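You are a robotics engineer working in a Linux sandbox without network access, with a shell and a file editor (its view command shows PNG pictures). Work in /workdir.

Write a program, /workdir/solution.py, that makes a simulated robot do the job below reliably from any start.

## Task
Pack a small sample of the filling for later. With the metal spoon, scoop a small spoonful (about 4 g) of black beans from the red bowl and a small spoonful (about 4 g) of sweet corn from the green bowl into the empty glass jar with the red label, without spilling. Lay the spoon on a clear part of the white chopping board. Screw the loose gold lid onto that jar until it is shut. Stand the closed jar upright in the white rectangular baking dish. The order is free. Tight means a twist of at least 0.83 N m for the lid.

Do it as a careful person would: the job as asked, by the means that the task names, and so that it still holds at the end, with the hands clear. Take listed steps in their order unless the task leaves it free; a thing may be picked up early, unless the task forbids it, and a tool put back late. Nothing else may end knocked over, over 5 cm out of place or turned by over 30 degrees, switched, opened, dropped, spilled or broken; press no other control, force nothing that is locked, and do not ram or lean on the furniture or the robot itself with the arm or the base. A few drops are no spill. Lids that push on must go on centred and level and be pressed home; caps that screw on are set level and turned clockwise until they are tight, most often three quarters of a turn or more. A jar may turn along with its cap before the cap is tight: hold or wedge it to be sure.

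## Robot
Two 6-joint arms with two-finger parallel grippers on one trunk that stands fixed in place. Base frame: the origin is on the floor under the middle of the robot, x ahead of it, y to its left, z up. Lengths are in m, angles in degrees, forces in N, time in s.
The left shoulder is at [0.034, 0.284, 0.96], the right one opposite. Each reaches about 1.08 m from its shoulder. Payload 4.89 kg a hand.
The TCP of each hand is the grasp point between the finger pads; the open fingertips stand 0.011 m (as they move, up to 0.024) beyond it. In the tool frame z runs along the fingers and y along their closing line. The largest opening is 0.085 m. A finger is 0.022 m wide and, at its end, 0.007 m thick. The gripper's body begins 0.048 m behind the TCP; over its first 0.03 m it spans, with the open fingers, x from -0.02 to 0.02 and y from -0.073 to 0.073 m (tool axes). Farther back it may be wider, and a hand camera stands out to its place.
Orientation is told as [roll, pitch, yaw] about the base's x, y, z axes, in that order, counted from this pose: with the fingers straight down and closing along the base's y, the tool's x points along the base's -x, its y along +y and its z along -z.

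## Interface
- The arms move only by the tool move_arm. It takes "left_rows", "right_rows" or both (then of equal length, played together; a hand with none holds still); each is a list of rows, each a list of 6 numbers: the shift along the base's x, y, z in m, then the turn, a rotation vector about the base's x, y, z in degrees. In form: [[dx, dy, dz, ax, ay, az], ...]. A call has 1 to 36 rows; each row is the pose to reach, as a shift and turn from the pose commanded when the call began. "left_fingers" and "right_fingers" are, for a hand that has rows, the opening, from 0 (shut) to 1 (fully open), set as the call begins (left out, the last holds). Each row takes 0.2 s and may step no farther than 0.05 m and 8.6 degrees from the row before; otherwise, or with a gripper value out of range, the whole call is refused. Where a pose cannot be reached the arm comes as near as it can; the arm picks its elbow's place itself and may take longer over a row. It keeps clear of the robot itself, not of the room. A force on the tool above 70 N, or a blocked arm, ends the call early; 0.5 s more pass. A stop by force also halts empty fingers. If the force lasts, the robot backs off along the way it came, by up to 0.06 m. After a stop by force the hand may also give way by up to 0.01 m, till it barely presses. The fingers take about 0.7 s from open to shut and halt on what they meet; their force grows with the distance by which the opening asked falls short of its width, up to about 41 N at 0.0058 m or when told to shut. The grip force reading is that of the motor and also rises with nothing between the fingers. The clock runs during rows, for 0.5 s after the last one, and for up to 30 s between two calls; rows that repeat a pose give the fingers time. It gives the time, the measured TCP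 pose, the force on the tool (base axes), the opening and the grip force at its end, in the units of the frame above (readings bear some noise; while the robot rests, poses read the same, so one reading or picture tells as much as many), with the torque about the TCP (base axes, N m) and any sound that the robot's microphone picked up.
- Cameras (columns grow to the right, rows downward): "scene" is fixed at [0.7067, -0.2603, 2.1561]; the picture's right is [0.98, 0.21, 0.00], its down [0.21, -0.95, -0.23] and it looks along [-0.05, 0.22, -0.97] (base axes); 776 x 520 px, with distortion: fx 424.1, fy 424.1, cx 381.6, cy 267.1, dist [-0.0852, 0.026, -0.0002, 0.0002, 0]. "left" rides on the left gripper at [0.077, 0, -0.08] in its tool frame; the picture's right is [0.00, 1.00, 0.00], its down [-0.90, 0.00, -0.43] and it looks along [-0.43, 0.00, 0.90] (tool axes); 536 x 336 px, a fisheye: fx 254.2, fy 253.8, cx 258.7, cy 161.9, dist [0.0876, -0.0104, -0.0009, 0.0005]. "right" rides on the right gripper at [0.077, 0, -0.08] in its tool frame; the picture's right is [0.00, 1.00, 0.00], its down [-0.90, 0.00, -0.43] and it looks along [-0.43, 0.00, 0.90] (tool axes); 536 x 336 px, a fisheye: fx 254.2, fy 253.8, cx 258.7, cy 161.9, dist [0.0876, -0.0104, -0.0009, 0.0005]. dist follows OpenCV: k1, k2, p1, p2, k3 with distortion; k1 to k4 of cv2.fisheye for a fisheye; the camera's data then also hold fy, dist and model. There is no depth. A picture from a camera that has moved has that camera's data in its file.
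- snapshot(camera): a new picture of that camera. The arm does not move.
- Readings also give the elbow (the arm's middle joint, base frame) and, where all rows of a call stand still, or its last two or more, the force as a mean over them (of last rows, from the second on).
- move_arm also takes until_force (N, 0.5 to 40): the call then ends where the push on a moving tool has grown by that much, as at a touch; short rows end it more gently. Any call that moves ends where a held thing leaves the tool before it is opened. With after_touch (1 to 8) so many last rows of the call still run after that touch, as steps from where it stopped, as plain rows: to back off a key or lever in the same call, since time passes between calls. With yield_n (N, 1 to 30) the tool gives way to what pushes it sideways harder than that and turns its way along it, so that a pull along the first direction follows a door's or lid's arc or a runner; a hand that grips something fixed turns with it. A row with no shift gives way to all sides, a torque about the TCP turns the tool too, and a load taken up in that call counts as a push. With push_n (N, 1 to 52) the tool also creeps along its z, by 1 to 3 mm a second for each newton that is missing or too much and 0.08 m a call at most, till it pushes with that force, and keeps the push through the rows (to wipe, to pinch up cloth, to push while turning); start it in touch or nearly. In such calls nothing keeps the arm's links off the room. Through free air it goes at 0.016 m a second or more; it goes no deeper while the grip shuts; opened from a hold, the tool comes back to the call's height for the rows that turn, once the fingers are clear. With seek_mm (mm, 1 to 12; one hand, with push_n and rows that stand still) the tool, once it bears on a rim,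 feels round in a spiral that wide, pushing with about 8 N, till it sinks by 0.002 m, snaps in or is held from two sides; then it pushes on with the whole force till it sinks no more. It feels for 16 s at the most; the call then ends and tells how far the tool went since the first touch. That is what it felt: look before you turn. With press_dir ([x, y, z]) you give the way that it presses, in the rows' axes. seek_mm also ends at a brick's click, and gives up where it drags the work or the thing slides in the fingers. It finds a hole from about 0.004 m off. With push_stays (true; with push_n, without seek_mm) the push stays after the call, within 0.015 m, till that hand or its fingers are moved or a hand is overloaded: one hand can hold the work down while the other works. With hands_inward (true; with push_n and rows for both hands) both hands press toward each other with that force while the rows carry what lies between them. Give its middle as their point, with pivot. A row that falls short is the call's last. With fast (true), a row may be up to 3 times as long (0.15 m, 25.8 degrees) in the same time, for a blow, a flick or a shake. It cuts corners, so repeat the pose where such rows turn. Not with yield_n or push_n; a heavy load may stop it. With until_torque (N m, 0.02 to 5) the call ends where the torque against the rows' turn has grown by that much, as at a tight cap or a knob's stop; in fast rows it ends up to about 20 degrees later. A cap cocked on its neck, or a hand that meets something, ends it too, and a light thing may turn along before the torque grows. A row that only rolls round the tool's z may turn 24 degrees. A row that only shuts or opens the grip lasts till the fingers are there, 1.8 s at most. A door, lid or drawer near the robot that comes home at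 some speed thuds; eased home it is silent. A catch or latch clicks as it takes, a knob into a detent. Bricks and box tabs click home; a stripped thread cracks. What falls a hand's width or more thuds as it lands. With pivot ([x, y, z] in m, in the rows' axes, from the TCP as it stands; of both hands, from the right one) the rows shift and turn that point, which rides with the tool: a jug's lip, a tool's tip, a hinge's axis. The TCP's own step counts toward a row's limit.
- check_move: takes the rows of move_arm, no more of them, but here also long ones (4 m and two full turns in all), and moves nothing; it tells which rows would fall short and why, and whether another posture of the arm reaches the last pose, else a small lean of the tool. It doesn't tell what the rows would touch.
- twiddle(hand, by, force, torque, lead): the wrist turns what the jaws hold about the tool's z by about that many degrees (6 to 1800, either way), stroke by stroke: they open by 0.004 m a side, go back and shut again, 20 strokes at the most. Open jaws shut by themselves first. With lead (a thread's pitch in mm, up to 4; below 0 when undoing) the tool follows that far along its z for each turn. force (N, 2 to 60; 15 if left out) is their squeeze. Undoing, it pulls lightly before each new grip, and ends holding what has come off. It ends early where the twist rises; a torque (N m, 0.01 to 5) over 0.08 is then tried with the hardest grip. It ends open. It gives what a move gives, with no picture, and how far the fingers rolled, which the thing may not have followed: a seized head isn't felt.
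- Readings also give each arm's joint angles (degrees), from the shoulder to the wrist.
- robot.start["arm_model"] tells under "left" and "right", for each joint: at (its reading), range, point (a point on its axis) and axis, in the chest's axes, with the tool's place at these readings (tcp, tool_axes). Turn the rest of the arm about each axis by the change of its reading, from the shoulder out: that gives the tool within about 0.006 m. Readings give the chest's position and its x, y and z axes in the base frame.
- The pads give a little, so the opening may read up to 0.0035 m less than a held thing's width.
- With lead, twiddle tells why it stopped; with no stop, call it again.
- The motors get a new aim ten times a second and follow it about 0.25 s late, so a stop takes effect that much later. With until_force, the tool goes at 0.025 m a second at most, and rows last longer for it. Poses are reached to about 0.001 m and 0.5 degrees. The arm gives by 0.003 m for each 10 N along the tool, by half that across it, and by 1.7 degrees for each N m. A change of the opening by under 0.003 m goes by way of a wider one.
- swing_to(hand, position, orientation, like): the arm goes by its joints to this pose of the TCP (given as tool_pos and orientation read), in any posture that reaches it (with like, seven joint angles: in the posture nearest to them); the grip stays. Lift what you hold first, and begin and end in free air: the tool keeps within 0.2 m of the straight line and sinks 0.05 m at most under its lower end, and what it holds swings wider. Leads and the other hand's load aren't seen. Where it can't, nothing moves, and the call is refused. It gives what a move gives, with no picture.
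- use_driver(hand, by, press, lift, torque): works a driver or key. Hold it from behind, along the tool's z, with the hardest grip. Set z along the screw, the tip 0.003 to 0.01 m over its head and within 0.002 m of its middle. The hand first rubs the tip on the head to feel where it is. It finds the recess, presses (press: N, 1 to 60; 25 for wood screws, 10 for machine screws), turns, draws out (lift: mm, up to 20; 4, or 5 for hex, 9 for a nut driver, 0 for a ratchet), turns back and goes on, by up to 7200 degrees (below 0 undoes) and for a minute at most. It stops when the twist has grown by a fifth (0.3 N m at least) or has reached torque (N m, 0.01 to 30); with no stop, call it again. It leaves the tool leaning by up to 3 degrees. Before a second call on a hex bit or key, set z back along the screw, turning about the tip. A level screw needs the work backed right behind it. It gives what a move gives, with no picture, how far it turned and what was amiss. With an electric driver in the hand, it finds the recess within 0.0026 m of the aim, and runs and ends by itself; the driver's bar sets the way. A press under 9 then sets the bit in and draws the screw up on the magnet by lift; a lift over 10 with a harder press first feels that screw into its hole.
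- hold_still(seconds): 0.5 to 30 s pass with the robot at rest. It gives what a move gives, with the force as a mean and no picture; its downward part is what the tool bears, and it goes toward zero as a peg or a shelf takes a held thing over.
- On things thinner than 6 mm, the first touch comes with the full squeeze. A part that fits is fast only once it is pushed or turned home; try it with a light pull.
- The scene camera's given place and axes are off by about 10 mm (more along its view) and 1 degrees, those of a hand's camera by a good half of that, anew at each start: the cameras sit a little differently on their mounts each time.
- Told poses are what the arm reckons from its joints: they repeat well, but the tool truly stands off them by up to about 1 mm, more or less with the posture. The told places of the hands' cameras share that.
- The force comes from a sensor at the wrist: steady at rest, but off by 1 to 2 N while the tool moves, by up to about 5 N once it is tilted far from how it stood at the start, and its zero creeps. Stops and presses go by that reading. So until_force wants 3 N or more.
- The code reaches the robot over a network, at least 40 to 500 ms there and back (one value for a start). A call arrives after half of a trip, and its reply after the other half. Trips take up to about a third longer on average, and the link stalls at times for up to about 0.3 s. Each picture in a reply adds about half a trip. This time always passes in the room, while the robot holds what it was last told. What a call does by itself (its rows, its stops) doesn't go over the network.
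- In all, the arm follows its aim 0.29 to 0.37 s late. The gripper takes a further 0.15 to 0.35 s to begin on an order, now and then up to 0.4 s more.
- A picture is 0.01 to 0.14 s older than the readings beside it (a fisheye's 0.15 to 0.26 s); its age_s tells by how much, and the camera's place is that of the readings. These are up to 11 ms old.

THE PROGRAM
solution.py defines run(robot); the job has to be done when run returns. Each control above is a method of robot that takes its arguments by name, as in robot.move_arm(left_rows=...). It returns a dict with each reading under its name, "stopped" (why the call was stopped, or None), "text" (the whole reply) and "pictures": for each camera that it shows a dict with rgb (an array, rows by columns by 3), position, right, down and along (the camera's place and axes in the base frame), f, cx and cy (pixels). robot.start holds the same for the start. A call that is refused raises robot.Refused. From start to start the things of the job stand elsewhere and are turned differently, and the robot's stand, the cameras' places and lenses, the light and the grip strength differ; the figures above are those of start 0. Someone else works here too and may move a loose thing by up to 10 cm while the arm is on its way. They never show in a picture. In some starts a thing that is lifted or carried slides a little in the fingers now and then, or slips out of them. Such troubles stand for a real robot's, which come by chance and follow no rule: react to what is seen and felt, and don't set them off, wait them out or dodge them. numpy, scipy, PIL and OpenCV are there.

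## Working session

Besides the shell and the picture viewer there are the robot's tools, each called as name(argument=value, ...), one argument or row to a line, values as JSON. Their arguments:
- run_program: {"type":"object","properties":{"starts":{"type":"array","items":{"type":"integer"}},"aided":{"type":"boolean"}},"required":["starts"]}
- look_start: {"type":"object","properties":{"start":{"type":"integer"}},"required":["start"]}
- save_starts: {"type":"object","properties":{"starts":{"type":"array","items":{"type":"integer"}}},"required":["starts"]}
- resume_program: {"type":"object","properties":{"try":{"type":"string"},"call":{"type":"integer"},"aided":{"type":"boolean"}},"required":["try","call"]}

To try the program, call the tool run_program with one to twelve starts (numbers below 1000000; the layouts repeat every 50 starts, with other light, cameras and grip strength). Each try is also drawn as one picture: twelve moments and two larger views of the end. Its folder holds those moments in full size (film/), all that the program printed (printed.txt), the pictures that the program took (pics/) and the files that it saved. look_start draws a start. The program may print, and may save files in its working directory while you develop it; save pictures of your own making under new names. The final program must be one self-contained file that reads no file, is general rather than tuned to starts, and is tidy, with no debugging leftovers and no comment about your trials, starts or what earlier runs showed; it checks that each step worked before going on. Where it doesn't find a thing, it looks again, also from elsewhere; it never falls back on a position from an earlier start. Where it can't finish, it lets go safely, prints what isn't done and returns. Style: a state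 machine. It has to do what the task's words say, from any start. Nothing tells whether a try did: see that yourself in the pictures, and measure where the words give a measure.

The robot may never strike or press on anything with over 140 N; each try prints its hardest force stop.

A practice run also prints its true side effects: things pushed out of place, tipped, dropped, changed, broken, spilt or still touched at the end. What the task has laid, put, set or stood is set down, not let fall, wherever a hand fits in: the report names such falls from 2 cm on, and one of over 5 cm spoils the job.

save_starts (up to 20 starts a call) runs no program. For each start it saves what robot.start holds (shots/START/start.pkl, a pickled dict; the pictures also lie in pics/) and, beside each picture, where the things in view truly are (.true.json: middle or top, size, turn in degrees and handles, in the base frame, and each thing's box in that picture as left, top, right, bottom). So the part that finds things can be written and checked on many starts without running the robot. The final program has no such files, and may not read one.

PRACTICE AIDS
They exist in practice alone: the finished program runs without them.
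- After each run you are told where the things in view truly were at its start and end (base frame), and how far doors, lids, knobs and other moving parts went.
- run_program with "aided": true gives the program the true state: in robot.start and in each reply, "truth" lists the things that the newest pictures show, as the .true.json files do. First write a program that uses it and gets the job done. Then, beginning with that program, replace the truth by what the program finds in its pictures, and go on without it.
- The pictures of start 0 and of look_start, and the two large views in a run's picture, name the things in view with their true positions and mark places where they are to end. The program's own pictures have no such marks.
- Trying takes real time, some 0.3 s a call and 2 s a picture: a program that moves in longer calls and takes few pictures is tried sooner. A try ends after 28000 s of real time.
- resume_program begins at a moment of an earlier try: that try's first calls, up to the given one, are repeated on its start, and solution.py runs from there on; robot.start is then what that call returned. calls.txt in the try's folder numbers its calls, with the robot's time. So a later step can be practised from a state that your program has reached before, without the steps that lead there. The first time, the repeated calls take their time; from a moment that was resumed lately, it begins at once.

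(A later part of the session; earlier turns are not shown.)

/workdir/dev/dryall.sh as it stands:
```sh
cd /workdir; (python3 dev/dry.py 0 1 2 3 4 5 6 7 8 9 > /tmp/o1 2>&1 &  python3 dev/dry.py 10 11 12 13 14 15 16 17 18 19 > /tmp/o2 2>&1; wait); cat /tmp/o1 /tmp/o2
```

View /tmp/jar.png

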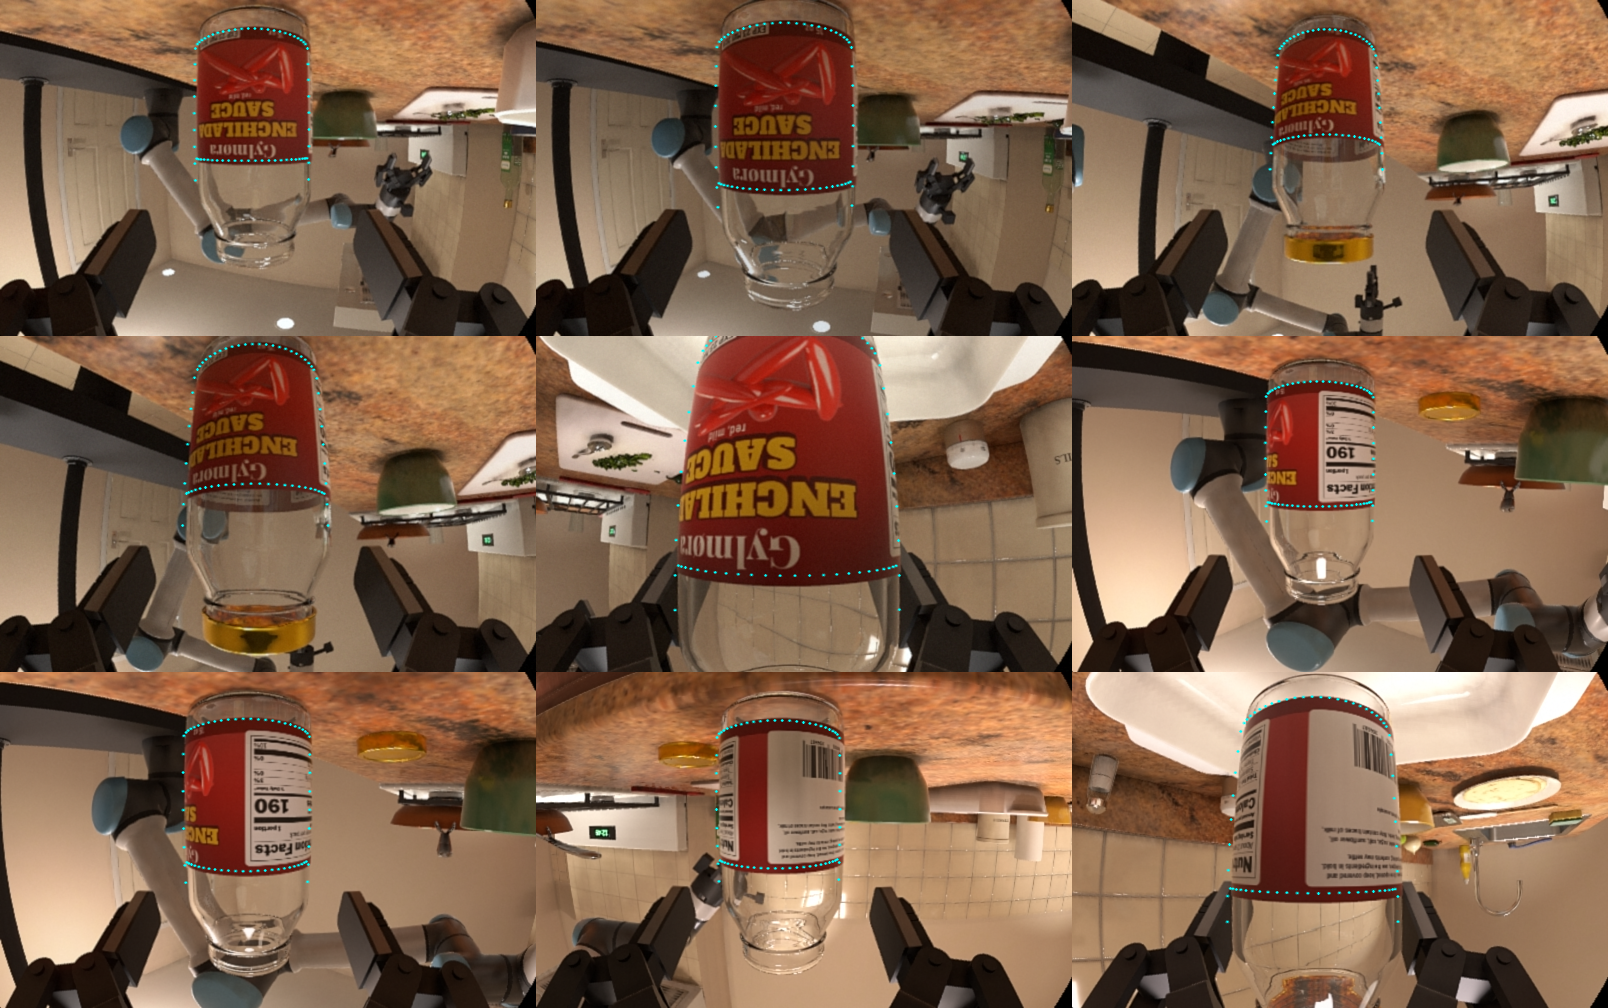

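```bash
cd /workdir && sh dev/dryall.sh 2>&1 | tail -30; wc -l dev/parts/*.py
```

```text
0 survey 116 | pick_spoo 25 | pass_spoo 51 | scoop 69 | pour 62 | scoop 46 | pour 87 | lay_spoon 89 | hold_jar 39 | pick_lid 32 | set_lid 73 | tighten 45 | grip_jar 62 | FAIL carry_jar: the left hand finds no clear route
1 survey 116 | pick_spoo 39 | pass_spoo 61 | scoop 61 | pour 60 | scoop 45 | pour 70 | lay_spoon 89 | hold_jar 36 | pick_lid 33 | set_lid 72 | tighten 43 | grip_jar 67 | carry_jar 110
2 survey 117 | pick_spoo 53 | pass_spoo 82 | scoop 64 | pour 69 | scoop 45 | pour 82 | lay_spoon 83 | hold_jar 34 | pick_lid 34 | set_lid 73 | tighten 45 | grip_jar 65 | carry_jar 101
3 survey 118 | pick_spoo 57 | pass_spoo 80 | scoop 75 | pour 61 | scoop 48 | pour 80 | lay_spoon 84 | hold_jar 36 | pick_lid 34 | set_lid 75 | tighten 45 | grip_jar 68 | carry_jar 125
4 survey 117 | pick_spoo 28 | pass_spoo 52 | scoop 80 | pour 61 | scoop 46 | pour 79 | lay_spoon 79 | hold_jar 45 | pick_lid 34 | set_lid 74 | tighten 45 | grip_jar 57 | carry_jar 102
5 survey 117 | pick_spoo 26 | pass_spoo 50 | scoop 65 | pour 70 | scoop 46 | pour 88 | lay_spoon 80 | hold_jar 34 | pick_lid 34 | set_lid 74 | tighten 45 | grip_jar 64 | carry_jar 100
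6 survey 115 | pick_spoo 42 | pass_spoo 65 | scoop 63 | pour 60 | scoop 49 | pour 70 | lay_spoon 89 | hold_jar 36 | pick_lid 34 | set_lid 76 | tighten 48 | grip_jar 64 | FAIL carry_jar: the left hand finds no clear route
7 survey 114 | pick_spoo 31 | pass_spoo 53 | scoop 69 | pour 73 | scoop 50 | pour 64 | lay_spoon 88 | hold_jar 39 | pick_lid 32 | set_lid 70 | tighten 37 | grip_jar 69 | carry_jar 113
8 survey 113 | pick_spoo 25 | pass_spoo 46 | scoop 109 | pour 86 | scoop 116(4s) | pour 63 | lay_spoon 81 | hold_jar 37 | pick_lid 32 | set_lid 69 | tighten 43 | grip_jar 72 | carry_jar 111
9 survey 116 | pick_spoo 43 | pass_spoo 66 | scoop 70 | pour 59 | scoop 47 | pour 81 | lay_spoon 87 | hold_jar 37 | pick_lid 32 | set_lid 72 | tighten 46 | grip_jar 64 | FAIL carry_jar: the left hand finds no clear route
10 survey 113 | pick_spoo 57 | pass_spoo 81 | scoop 69 | pour 65 | scoop 47 | pour 78 | lay_spoon 91 | hold_jar 59 | pick_lid 32 | set_lid 89 | tighten 46 | grip_jar 60 | carry_jar 121
11 survey 115 | pick_spoo 26 | pass_spoo 46 | scoop 62 | pour 62 | scoop 44 | pour 84 | lay_spoon 86 | hold_jar 36 | pick_lid 32 | set_lid 73 | tighten 45 | grip_jar 66 | carry_jar 121
12 survey 116 | pick_spoo 46 | pass_spoo 68 | scoop 67 | pour 71 | scoop 44 | pour 70 | lay_spoon 83 | hold_jar 37 | pick_lid 34 | set_lid 73 | tighten 42 | grip_jar 70 | carry_jar 99
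13 survey 120 | pick_spoo 26 | pass_spoo 48 | scoop 71 | pour 62 | scoop 52 | pour 74 | lay_spoon 88 | hold_jar 37 | pick_lid 32 | set_lid 74 | tighten 43 | grip_jar 66 | carry_jar 105
14 survey 112 | pick_spoo 29 | pass_spoo 51 | scoop 62 | pour 73 | scoop 44 | pour 101(4s) | lay_spoon 90 | hold_jar 39 | pick_lid 37 | set_lid 65 | tighten 41 | grip_jar 69 | carry_jar 109
15 survey 117 | pick_spoo 27 | pass_spoo 48 | scoop 68 | pour 65 | scoop 45 | pour 83 | lay_spoon 83 | hold_jar 37 | pick_lid 34 | set_lid 72 | tighten 45 | grip_jar 68 | carry_jar 111
16 survey 115 | pick_spoo 43 | pass_spoo 66 | scoop 64 | pour 72 | scoop 46 | pour 75 | lay_spoon 88 | hold_jar 37 | pick_lid 32 | set_lid 73 | tighten 43 | grip_jar 67 | carry_jar 100
17 survey 117 | pick_spoo 46 | pass_spoo 69 | scoop 64 | pour 72 | scoop 48 | pour 59 | lay_spoon 82 | hold_jar 51 | pick_lid 34 | set_lid 74 | tighten 39 | grip_jar 60 | carry_jar 107
18 survey 117 | pick_spoo 41 | pass_spoo 63 | scoop 65 | pour 69 | scoop 47 | pour 83 | lay_spoon 79 | hold_jar 34 | pick_lid 34 | set_lid 72 | tighten 45 | grip_jar 65 | carry_jar 99
19 survey 118 | pick_spoo 24 | pass_spoo 46 | scoop 68 | pour 58 | scoop 45 | pour 107 | lay_spoon 87 | hold_jar 62 | pick_lid 32 | set_lid 87 | tighten 45 | grip_jar 56 | carry_jar 103
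  127 dev/parts/10_head.py
  200 dev/parts/20_camera.py
  201 dev/parts/25_things.py
  130 dev/parts/27_find.py
  308 dev/parts/30_arm.py
   99 dev/parts/35_ways.py
  555 dev/parts/40_job.py
 1620 total
```

```bash
cd /workdir && cat dev/parts/10_head.py dev/parts/20_camera.py dev/parts/25_things.py
```

```text
"""Spoon beans and corn into a jar, lay the spoon on the board, shut the jar, stand it in the dish.

The job is a state machine (class Job).  Both hand cameras calibrate themselves on the
pattern of the counter; every thing is found in their pictures and looked at again just
before it is used.  The left hand picks the spoon up and passes it to the right hand,
which scoops, pours and lays it down.  The left hand holds the jar while the right hand
screws the lid on.  Lengths are in m, angles in degrees, forces in N, masses in g.
A pose is a 4 x 4 matrix in the base frame.
"""
import collections
import contextlib
import itertools
import time

import cv2
import numpy as np
from scipy import ndimage
from scipy.optimize import least_squares
from scipy.spatial.transform import Rotation, Slerp

UP = np.array([0.0, 0.0, 1.0])
FINGERS_DOWN = np.diag([-1.0, 1.0, -1.0])


class Trouble(Exception):
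    """A step cannot be done as things stand."""


class OutOfReach(Trouble):
    """No pose or route keeps within the joints' ranges and clear of the room."""


class Lost(Trouble):
    """A thing is not where it was thought to be."""

    def __init__(self, thing, how):
        super().__init__(f"the {thing.name} {how}")
        self.thing = thing


# ---------------------------------------------------------------- geometry

def frame(position=(0.0, 0.0, 0.0), axes=np.eye(3)):
    pose = np.eye(4)
    pose[:3, :3], pose[:3, 3] = axes, position
    return pose


def spot(pose):
    return pose[..., :3, 3]


def placed(pose, points):
    """Points that are given in the axes of a pose (or of many), in the base frame."""
    return np.asarray(points) @ pose[..., :3, :3].swapaxes(-1, -2) + spot(pose)[..., None, :]


def shifted(pose, shift):
    return frame(shift) @ pose


def raised(pose, height):
    return shifted(pose, height * UP)


def drawn_back(pose, distance):
    return pose @ frame((0.0, 0.0, -distance))


def attitude(yaw, pitch=0.0, roll=0.0):
    """Axes whose x heads along yaw and dips by pitch, rolled about that x."""
    return Rotation.from_euler("ZYX", [yaw, pitch, roll], degrees=True).as_matrix()


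def aim(yaw, dip, roll=0.0):
    """Tool axes: the fingers head along yaw and dip; with no roll the camera is on top."""
    return attitude(yaw, dip, roll) @ np.array([[0.0, 0.0, 1.0], [0.0, -1.0, 0.0], [1.0, 0.0, 0.0]])


def heading(yaw):
    return np.array([np.cos(np.radians(yaw)), np.sin(np.radians(yaw)), 0.0])


def bearing(vector):
    return float(np.degrees(np.arctan2(vector[1], vector[0])))


def wrap(degrees):
    return (degrees + 180.0) % 360.0 - 180.0


def at_height(xy, z):
    return np.array([xy[0], xy[1], z], float)


def apart(a, b):
    """Distance between two places as seen from above."""
    return float(np.hypot(a[0] - b[0], a[1] - b[1]))


def strides(poses):
    """Lengths and turns of the steps between successive poses."""
    poses = np.asarray(poses)
    cosine = (np.einsum("nij,nij->n", poses[1:, :3, :3], poses[:-1, :3, :3]) - 1) / 2
    return np.linalg.norm(np.diff(spot(poses), axis=0), axis=1), np.degrees(np.arccos(np.clip(cosine, -1, 1)))


def between(poses, marks, wanted):
    """Poses at the wanted marks, along a way that passes the given poses at their marks."""
    poses, wanted = np.asarray(poses), np.clip(wanted, marks[0], marks[-1])
    result = np.tile(np.eye(4), (len(wanted), 1, 1))
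    result[:, :3, :3] = Slerp(marks, Rotation.from_matrix(poses[:, :3, :3]))(wanted).as_matrix()
    result[:, :3, 3] = np.column_stack([np.interp(wanted, marks, values) for values in spot(poses).T])
    return result


def paced(poses, step, swing):
    """Marks that count the steps along a way, where a step may be that long and turn that far."""
    lengths, turns = strides(poses)
    return np.r_[0.0, np.cumsum(np.maximum(lengths / step, turns / swing) + 1e-6)]


def subdivided(poses, step=0.015, swing=6.0):
    marks = paced(poses, step, swing)
    return between(poses, marks, np.union1d(marks, np.arange(0.0, marks[-1])))


# ---------------------------------------------------------------- cameras

def smooth(image, sigma):
    return cv2.GaussianBlur(np.asarray(image, np.float32), (0, 0), sigma)


def ramp(values, zero, one):
    return np.clip((values - zero) / (one - zero), 0, 1)


def edge_field(rgb):
    """Per pixel, a vector at twice the angle of the colour edge there; its length nears 1 on strong edges."""
    logs = np.log(smooth(rgb, 0.7) + 25)
    channels = np.dstack([logs.mean(2), 2.5 * (logs[..., 0] - logs[..., 1]), 2 * (logs[..., 1] - logs[..., 2])])
    down, across = np.gradient(channels, axis=(0, 1))
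    tensor = smooth(np.dstack([(down * down).sum(2), (across * across).sum(2), (down * across).sum(2)]), 0.7)
    energy = tensor[..., 0] + tensor[..., 1]
    energy += 4 * np.median(energy) + 1e-4
    return np.dstack([tensor[..., 0] - tensor[..., 1], -2 * tensor[..., 2]]) / energy[..., None]


def tints_of(rgb):
    """Per pixel, how far it is of each colour that matters here, from 0 to 1."""
    red, green, blue = np.moveaxis(np.log(rgb.astype(np.float32) + 6), 2, 0)
    warmth, yellowness = red - green, green - blue
    light = np.log((rgb.mean(2, dtype=np.float32) + 6) / np.float32(np.median(rgb) + 6))
    return {"red": ramp(warmth - 0.5 * yellowness, 0.3, 0.5),
            "green": ramp(yellowness - warmth, 0.1, 0.25) * ramp(warmth, 0.28, 0.18),
            "yellow": ramp(yellowness - warmth, 0.15, 0.45),
            "black": ramp(light, -0.5, -0.9),
            "grey": ramp(warmth + yellowness, 0.6, 0.35),
            "white": ramp(light, 0.1, 0.35) * ramp(warmth + yellowness, 0.55, 0.35)}


class Chart:
    """A raster over a level rectangle: rows run along the base's x, columns along its y."""

    def __init__(self, low, high, step):
        self.low, self.high, self.step = np.array(low[:2], float), np.array(high[:2], float), step
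        self.shape = tuple(np.round((self.high - self.low) / step).astype(int) + 1)

    @classmethod
    def around(cls, centre, reach, step):
        return cls(np.array(centre[:2]) - reach, np.array(centre[:2]) + reach, step)

    def place(self, cell):
        return self.low + self.step * np.asarray(cell, float)

    def cell(self, xy):
        return (np.asarray(xy, float)[..., :2] - self.low) / self.step

    def points(self, z):
        xy = self.place(np.moveaxis(np.indices(self.shape), 0, -1))
        return np.dstack([xy, np.full(self.shape, z)])


class View:
    """A fisheye picture of a hand camera, with the place that it was taken from."""

    def __init__(self, picture, hand, mount_error, robot_balls):
        self.hand, self.rgb = hand, np.ascontiguousarray(picture["rgb"], np.uint8)
        self.focal = np.array([picture["f"], picture.get("fy", picture["f"])])
        self.centre = np.array([picture["cx"], picture["cy"]])
        self.lens = np.asarray(picture["dist"], float)[:4]
        self.told_origin = np.array(picture["position"], float)
        self.told_axes = np.array([picture["right"], picture["down"], picture["along"]], float)
        self.mount_with(mount_error)
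        self.free_depth = self._free_depth(robot_balls)
        self.edges, self.tints = edge_field(self.rgb), tints_of(self.rgb)

    def mount_with(self, error):
        """Correct the told place by a shift and a rotation vector in the camera's axes."""
        self.origin = self.told_origin + error[:3] @ self.told_axes
        self.axes = Rotation.from_rotvec(error[3:]).as_matrix() @ self.told_axes

    def _free_depth(self, balls):
        """For each pixel, how far it sees before the robot or the lens's dark corners are in the way."""
        rows, columns = self.rgb.shape[:2]
        local = self.local_rays(np.moveaxis(np.mgrid[1.5:rows:4, 1.5:columns:4][::-1], 0, -1))
        offsets = balls[:, :3] - self.origin
        distances = np.linalg.norm(offsets, axis=1)
        ahead = local @ self.axes @ offsets.T
        covered = (ahead > 0) & (distances ** 2 - ahead ** 2 < (balls[:, 3] + 0.003) ** 2)
        depth = np.where(covered & (distances > 0.05), distances + balls[:, 3], 9.0).min(-1)
        depth[local[..., 2] < 0.48] = 0
        return cv2.resize(depth.astype(np.float32), (columns, rows), interpolation=cv2.INTER_NEAREST)

    def _stretch(self, angle):
        return 1 + np.polyval(np.r_[self.lens[::-1], 0.0], angle * angle)

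    def pixels(self, points):
        local = (np.asarray(points, float) - self.origin) @ self.axes.T
        off_axis = np.hypot(local[..., 0], local[..., 1]) + 1e-12
        angle = np.minimum(np.arctan2(off_axis, local[..., 2]), 1.5)
        scale = angle * self._stretch(angle) / off_axis
        return local[..., :2] * scale[..., None] * self.focal + self.centre

    def local_rays(self, pixels):
        flat = (np.asarray(pixels, float) - self.centre) / self.focal
        radius = np.linalg.norm(flat, axis=-1, keepdims=True) + 1e-12
        angle = radius
        for _ in range(10):
            angle = radius / self._stretch(angle)
        return np.concatenate([flat / radius * np.sin(angle), np.cos(angle)], -1)

    def on_level(self, local_rays, z):
        """Where these rays meet the level z."""
        rays = local_rays @ self.axes
        return self.origin + rays * ((z - self.origin[2]) / rays[..., 2])[..., None]

    def sample(self, points, image=None):
        """The picture's values at these points (a 2-d array of them), and which are in sight."""
        where = self.pixels(points).astype(np.float32)
        image = self.rgb if image is None else image
        values = cv2.remap(image, where, None, cv2.INTER_LINEAR, borderMode=cv2.BORDER_REPLICATE)
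        free = cv2.remap(self.free_depth, where, None, cv2.INTER_NEAREST)
        return values.astype(np.float32), np.linalg.norm(points - self.origin, axis=-1) < free

    def sees(self, points):
        """The share of these points that are in sight."""
        return float(self.sample(np.reshape(points, (1, -1, 3)))[1].mean())


def fine_pattern(view, points):
    """The counter's grain as this view shows it at the charted points, and where it is sharp."""
    rgb, seen = view.sample(points)
    grey = np.log(rgb.sum(2) + 30)
    offset = points - view.origin
    seen &= np.linalg.norm(offset, axis=2) < -1.6 * offset[..., 2]
    grain = smooth(grey, 0.8) - smooth(grey, 4)
    return np.tanh(grain / 0.08) * seen, seen


def peak_offset(score, peak):
    """Sub-cell place of a peak that does not lie on the border."""
    i, j = peak
    lines = (score[i - 1:i + 2, j], score[i, j - 1:j + 2])
    return np.array([0.5 * (a - c) / min(a - 2 * b + c, -1e-9) for a, b, c in lines])


def match_patterns(chart, first, second, reach, half=14):
    """Pairs of places where two charted patterns show the same bit of counter."""
    (image_a, seen_a), (image_b, seen_b) = first, second
    usable = cv2.erode((seen_a & seen_b).astype(np.uint8), np.ones((2 * half + 5,) * 2))
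    edge = half + reach
    pairs = []
    for i, j in itertools.product(*(range(edge, size - edge, 20) for size in chart.shape)):
        patch = image_a[i - half:i + half + 1, j - half:j + half + 1]
        if not usable[i, j] or patch.std() < 0.1:
            continue
        area = image_b[i - edge:i + edge + 1, j - edge:j + edge + 1]
        score = cv2.matchTemplate(area, patch, cv2.TM_CCOEFF_NORMED)
        peak = np.unravel_index(score.argmax(), score.shape)
        if score[peak] > 0.55 and 0 < min(peak) and max(peak) < 2 * reach:
            shift = np.array(peak) + peak_offset(score, peak) - reach
            pairs.append([chart.place([i, j]), chart.place(shift + [i, j])])
    return np.array(pairs)


def calibrate(views, counter_guess):
    """Fit the mount errors of the cameras and the counter's height, so that the views agree.

    Returns the errors by hand, the height, and the places at which they see bare counter.
    """
    hands = sorted({view.hand for view in views})
    chart = Chart((0.34, -0.72), (1.2, 0.84), 0.0015)
    spread = np.r_[np.tile([0.005] * 3 + [0.012] * 3, len(hands)), 0.03]
    fit = np.zeros(len(spread))

    def adopt(values):
        for view in views:
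            start = 6 * hands.index(view.hand)
            view.mount_with((values * spread)[start:start + 6])
        return counter_guess + values[-1] * spread[-1]

    def misfits(values):
        z = adopt(values)
        return [(a.on_level(rays_a, z) - b.on_level(rays_b, z))[:, :2] for a, b, rays_a, rays_b in links]

    def residuals(values):
        return np.r_[np.concatenate(misfits(values)).ravel() / 0.0005, 0.5 * values]

    for reach, scales in ((22, (8.0, 2.0)), (4, (1.0,))):
        z = adopt(fit)
        points = chart.points(z)
        patterns = [fine_pattern(view, points) for view in views]
        links = []
        for (a, pattern_a), (b, pattern_b) in itertools.combinations(zip(views, patterns), 2):
            pairs = match_patterns(chart, pattern_a, pattern_b, reach)
            if len(pairs) >= 5:
                places = np.dstack([pairs, np.full(pairs.shape[:2], z)])
                links.append((a, b, a.local_rays(a.pixels(places[:, 0])), b.local_rays(b.pixels(places[:, 1]))))
        if not links:
            raise Trouble("the cameras find no pattern on the counter")
        for scale in scales:
            fit = least_squares(residuals, fit, loss="cauchy", f_scale=scale, max_nfev=25).x
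    bare = np.concatenate([a.on_level(rays, z)[np.linalg.norm(misfit, axis=1) < 0.001]
                           for (a, _, rays, _), misfit in zip(links, misfits(fit))])
    errors = {hand: (fit * spread)[6 * k:6 * k + 6] for k, hand in enumerate(hands)}
    return errors, adopt(fit), bare
# ---------------------------------------------------------------- things

def circle(radius, height, count=32, half_arc=180):
    return np.array([radius * heading(yaw) + height * UP for yaw in np.linspace(-half_arc, half_arc, count + 1)])


def strokes(*lines, longest=0.012):
    """Lines through points, cut into short strokes: an array of pairs of points."""
    pieces = []
    for a, b in itertools.chain(*(zip(line, line[1:]) for line in map(np.asarray, lines))):
        cuts = np.linspace(a, b, int(np.ceil(np.linalg.norm(b - a) / longest)) + 1)
        pieces += zip(cuts, cuts[1:])
    return np.array(pieces)


def mirrored(line, *signs):
    return [np.asarray(line) * sign for sign in ((1, 1, 1),) + signs]


def dots(half_length, half_width, height, count=5):
    return np.array([(x, y, height) for x in np.linspace(-half_length, half_length, count)
                     for y in np.linspace(-half_width, half_width, count)])


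def shifts(*reaches, step=0.0015):
    """Poses on a grid that reaches that far along x, y and z."""
    lines = [np.linspace(-reach, reach, 2 * round(reach / step) + 1) for reach in reaches]
    return np.array([frame(shift) for shift in itertools.product(*lines)])


QUARTERS = ((1, -1, 1), (-1, 1, 1), (-1, -1, 1))


class Thing:
    """A thing on the counter or in a hand.  Its axes begin at the middle of its foot."""

    name = ""
    blocks = ()         # upright rounded boxes that cover it: half length, half width, rounding, height
    signs = ()          # what a picture shows of it: an edge or a tint, the strokes or points, a weight
    yaws = (0,)         # the turns in which it looks different
    plain = 0.75        # the likeness from which it counts as seen
    thinnest = 0.0      # a grip narrower than this has lost it
    level_only = False  # it may not be rolled over
    outline = ()        # the signs that it shows in the hand
    slides = ()         # how it may slide in the fingers, which close along its y
    rolls = ()          # how it may roll in them, about its x

    def __init__(self):
        self.rest, self.carrier = None, None
        self.handled = False    # from then on it may also stand on the board or in the dish
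        self.ruled_out = []     # places at which a close look has not found it

    def flanks(self, eye):
        """More signs, which depend on where the camera is (in the thing's axes)."""
        return []

    @property
    def pose(self):
        return self.carrier.pose @ self.carrier.hold if self.carrier else self.rest

    @property
    def place(self):
        return spot(self.pose)

    @property
    def yaw(self):
        return bearing(self.pose[:3, 0])


class Bowl(Thing):
    plain = 0.9

    def __init__(self, name, radius, height, tint, filling, cover):
        super().__init__()
        self.name, self.radius, self.height, self.filling = name, radius, height, filling
        self.cover = cover                  # square mm of the spoon that a gram of the filling hides
        self.mouth, self.level = radius - 0.004, height - 0.035
        self.depth = 0.005                  # how deep the next scoop goes
        self.given = 0.0                    # how much of the filling is in the jar
        self.blocks = [(0, 0, radius, height)]
        self.signs = [("edge", strokes(circle(radius - 0.0038, height, 40), circle(radius, height - 0.001, 40)), 1.0),
                      (tint, circle(radius - 0.0015, height), 0.3), (filling, dots(0.015, 0.015, height - 0.025), 0.3)]

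    def weigh(self, spoon_pose, view):
        return load_on(spoon_pose, view, self.filling) / self.cover


class Jar(Thing):
    name, radius, height, mouth = "jar", 0.038, 0.158, 0.023
    blocks = [(0, 0, radius, 0.125), (0, 0, 0.031, 0.163)]
    balls = np.array([(0, 0, z, 0.038) for z in (0.038, 0.08, 0.125)]
                     + [(*point, 0.012) for point in circle(0.026, 0.012, 8)])
    signs = [("edge", strokes(circle(0.0244, height, 32), circle(0.0272, height - 0.001, 32)), 0.7),
             ("edge", strokes(circle(radius, 0.09, 24)), 0.3), ("edge", strokes(circle(radius, 0.018, 24)), 0.1),
             ("red", circle(0.025, 0.07), 0.1)]
    slides = shifts(0.009, 0.0, 0.018)
    plain, thinnest, level_only = 0.6, 0.045, True

    def flanks(self, eye):
        half_arc = np.degrees(np.arccos(min(self.radius / np.hypot(*eye[:2]), 0.9)))
        sides = [[self.radius * heading(yaw) + z * UP for z in (0.012, 0.11)] for yaw in (-half_arc, half_arc)]
        label = [circle(self.radius, z, 24, 0.85 * half_arc) for z in (0.018, 0.09)]
        facing = attitude(bearing(eye)).T
        return [("edge", strokes(*sides) @ facing, 0.5), ("edge", strokes(*label) @ facing, 0.4)]


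class Lid(Thing):
    name, radius, height = "lid", 0.0305, 0.0145
    blocks = [(0, 0, radius, height)]
    balls = np.array([(*point, 0.008) for point in circle(0.023, 0.008, 8)])
    signs = [("edge", strokes(circle(0.0295, 0.0135), circle(0.0242, height)), 1.0),
             ("yellow", circle(0.026, height), 0.4), ("yellow", circle(0.038, 0.012), -0.4)]
    outline, slides, thinnest = signs, shifts(0.009, 0.0, 0.009), 0.04


class Spoon(Thing):
    name, height = "spoon", 0.018
    blocks = [(0.08, 0.004, 0.015, height)]
    balls = np.array([(-0.04, 0, 0.007, 0.007), (-0.01, 0, 0.012, 0.007), (0.02, 0, 0.016, 0.007),
                      (0.052, 0, 0.016, 0.016), (0.078, 0, 0.016, 0.016)])
    edge = np.array([(-0.0945, 0, 0.003), (-0.093, 0.004, 0.003), (-0.088, 0.006, 0.002), (-0.07, 0.006, 0.002),
                     (-0.05, 0.0052, 0.005), (-0.025, 0.0043, 0.009), (0, 0.0035, 0.0135), (0.025, 0.003, 0.017),
                     (0.031, 0.0035, 0.016), (0.035, 0.008, 0.0145), (0.04, 0.0135, 0.014), (0.046, 0.017, 0.014),
                     (0.053, 0.019, 0.014), (0.06, 0.0195, 0.014), (0.067, 0.019, 0.014), (0.074, 0.0172, 0.014),
                     (0.081, 0.0145, 0.014), (0.087, 0.011, 0.014), (0.092, 0.0062, 0.014), (0.0945, 0, 0.014)])
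    tip = edge[-1]
    hub = np.array([0.064, 0.0, 0.038])     # the centre about which its bowl rocks
    underside = np.array([(0, 0), (-0.005, -0.006), (-0.015, -0.011), (-0.029, -0.014), (-0.045, -0.012),
                          (-0.055, -0.006), (-0.061, 0), (-0.07, 0.002), (-0.0945, -0.0015), (-0.145, -0.01),
                          (-0.175, -0.014), (-0.189, -0.013)])      # along and up, from the tip
    outline = [("edge", strokes(*mirrored(edge[8:], (1, -1, 1)), longest=0.005), 0.9),
               ("edge", strokes(*mirrored(edge[:8], (1, -1, 1)), longest=0.013), 0.7)]
    hollow = dots(0.012, 0.01, 0.012, 3) + (0.06, 0, 0)
    signs = outline + [("grey", hollow, 0.2), ("white", hollow, -0.3), ("grey", edge[2:8] * (1, 0, 1), 0.15),
                       ("grey", np.concatenate(mirrored(edge[3:18] + (0, 0.01, 0), (1, -1, 1))), -0.15),
                       ("red", edge * (1, 0, 1), -0.7)]
    yaws, slides, rolls = range(0, 360, 4), shifts(0.015, 0.0015, 0.0), (-12, 12, -24, 24, -36, 36)
    plain, thinnest = 0.78, 0.003


class Board(Thing):
    name, height, floor = "board", 0.009, 0.009
    blocks = [(0.19, 0.126, 0.01, height)]
    edge = [(0, 0.136, height), (0.19, 0.136, height), (0.2, 0.126, height), (0.2, 0, height)]
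    signs = [("edge", strokes(*mirrored(edge, *QUARTERS), longest=0.02), 1.0), ("white", dots(0.18, 0.12, height, 7), 0.3)]
    yaws, plain = range(0, 180, 3), 0.92


class Dish(Thing):
    name, height, floor = "dish", 0.06, 0.006
    blocks = [(0.115, 0.08, 0.025, height), (0.15, 0.04, 0.015, height)]
    edge = [(x, y, 0.06) for x, y in ((0, 0.104), (0.113, 0.104), (0.131, 0.096), (0.139, 0.078), (0.139, 0.062),
                                      (0.16, 0.048), (0.165, 0.038), (0.165, 0))]
    signs = [("edge", strokes(*mirrored(edge, *QUARTERS), longest=0.016), 1.0), ("white", dots(0.125, 0.09, height, 7), 0.3)]
    yaws, plain = range(0, 180, 3), 0.92


WORK_AREA = Chart((0.38, -0.58), (1.13, 0.8), 0.0025)
CLUTTER = 0.13          # beyond the work area, things are taken to stand this high


class Room:
    """The counter and what is known to stand on it."""

    def __init__(self, counter):
        self.counter = counter
        self.beans = Bowl("bean bowl", 0.062, 0.074, "red", "black", 80)
        self.corn = Bowl("corn bowl", 0.056, 0.072, "green", "yellow", 160)
        self.jar, self.lid, self.spoon, self.board, self.dish = Jar(), Lid(), Spoon(), Board(), Dish()
        self.things = [self.board, self.dish, self.beans, self.corn, self.jar, self.lid, self.spoon]

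    def _distances(self, points, ignore):
        """For each block of the things that stand here, how far the points are beside it and above it."""
        for thing in self.things:
            if thing.rest is None or thing.carrier or thing in ignore:
                continue
            local = (points - thing.place) @ thing.pose[:3, :3]
            for half_length, half_width, rounding, height in thing.blocks:
                beyond = np.maximum(np.abs(local[..., :2]) - (half_length, half_width), 0)
                yield np.hypot(beyond[..., 0], beyond[..., 1]) - rounding, local[..., 2] - height

    def footroom(self, points, ignore=()):
        """As seen from above, the least distance of the points from the things that stand here."""
        return min((beside.min() for beside, _ in self._distances(points, ignore)), default=1.0)

    def ground(self, thing, place):
        """The height at which the thing stands, if it stands at this place."""
        for tray in (self.board, self.dish):
            if thing.handled and self.footroom(place, [other for other in self.things if other is not tray]) < 0:
                return self.counter + tray.floor
        return self.counter

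    def clearance(self, balls, ignore=()):
        """For each set of balls, its least distance from the counter and the things that stand here."""
        x, y, least = balls[..., 0], balls[..., 1], balls[..., 2] - self.counter
        (front, right), (back, left) = WORK_AREA.low, WORK_AREA.high
        unseen = np.maximum(np.minimum(np.minimum(left - y, y - right), back - x), front - x), least - CLUTTER
        for beside, above in [unseen, *self._distances(balls[..., :3], ignore)]:
            outside = np.hypot(np.maximum(beside, 0), np.maximum(above, 0))
            least = np.minimum(least, outside + np.minimum(np.maximum(beside, above), 0))
        return (least - balls[..., 3]).min(-1)
```

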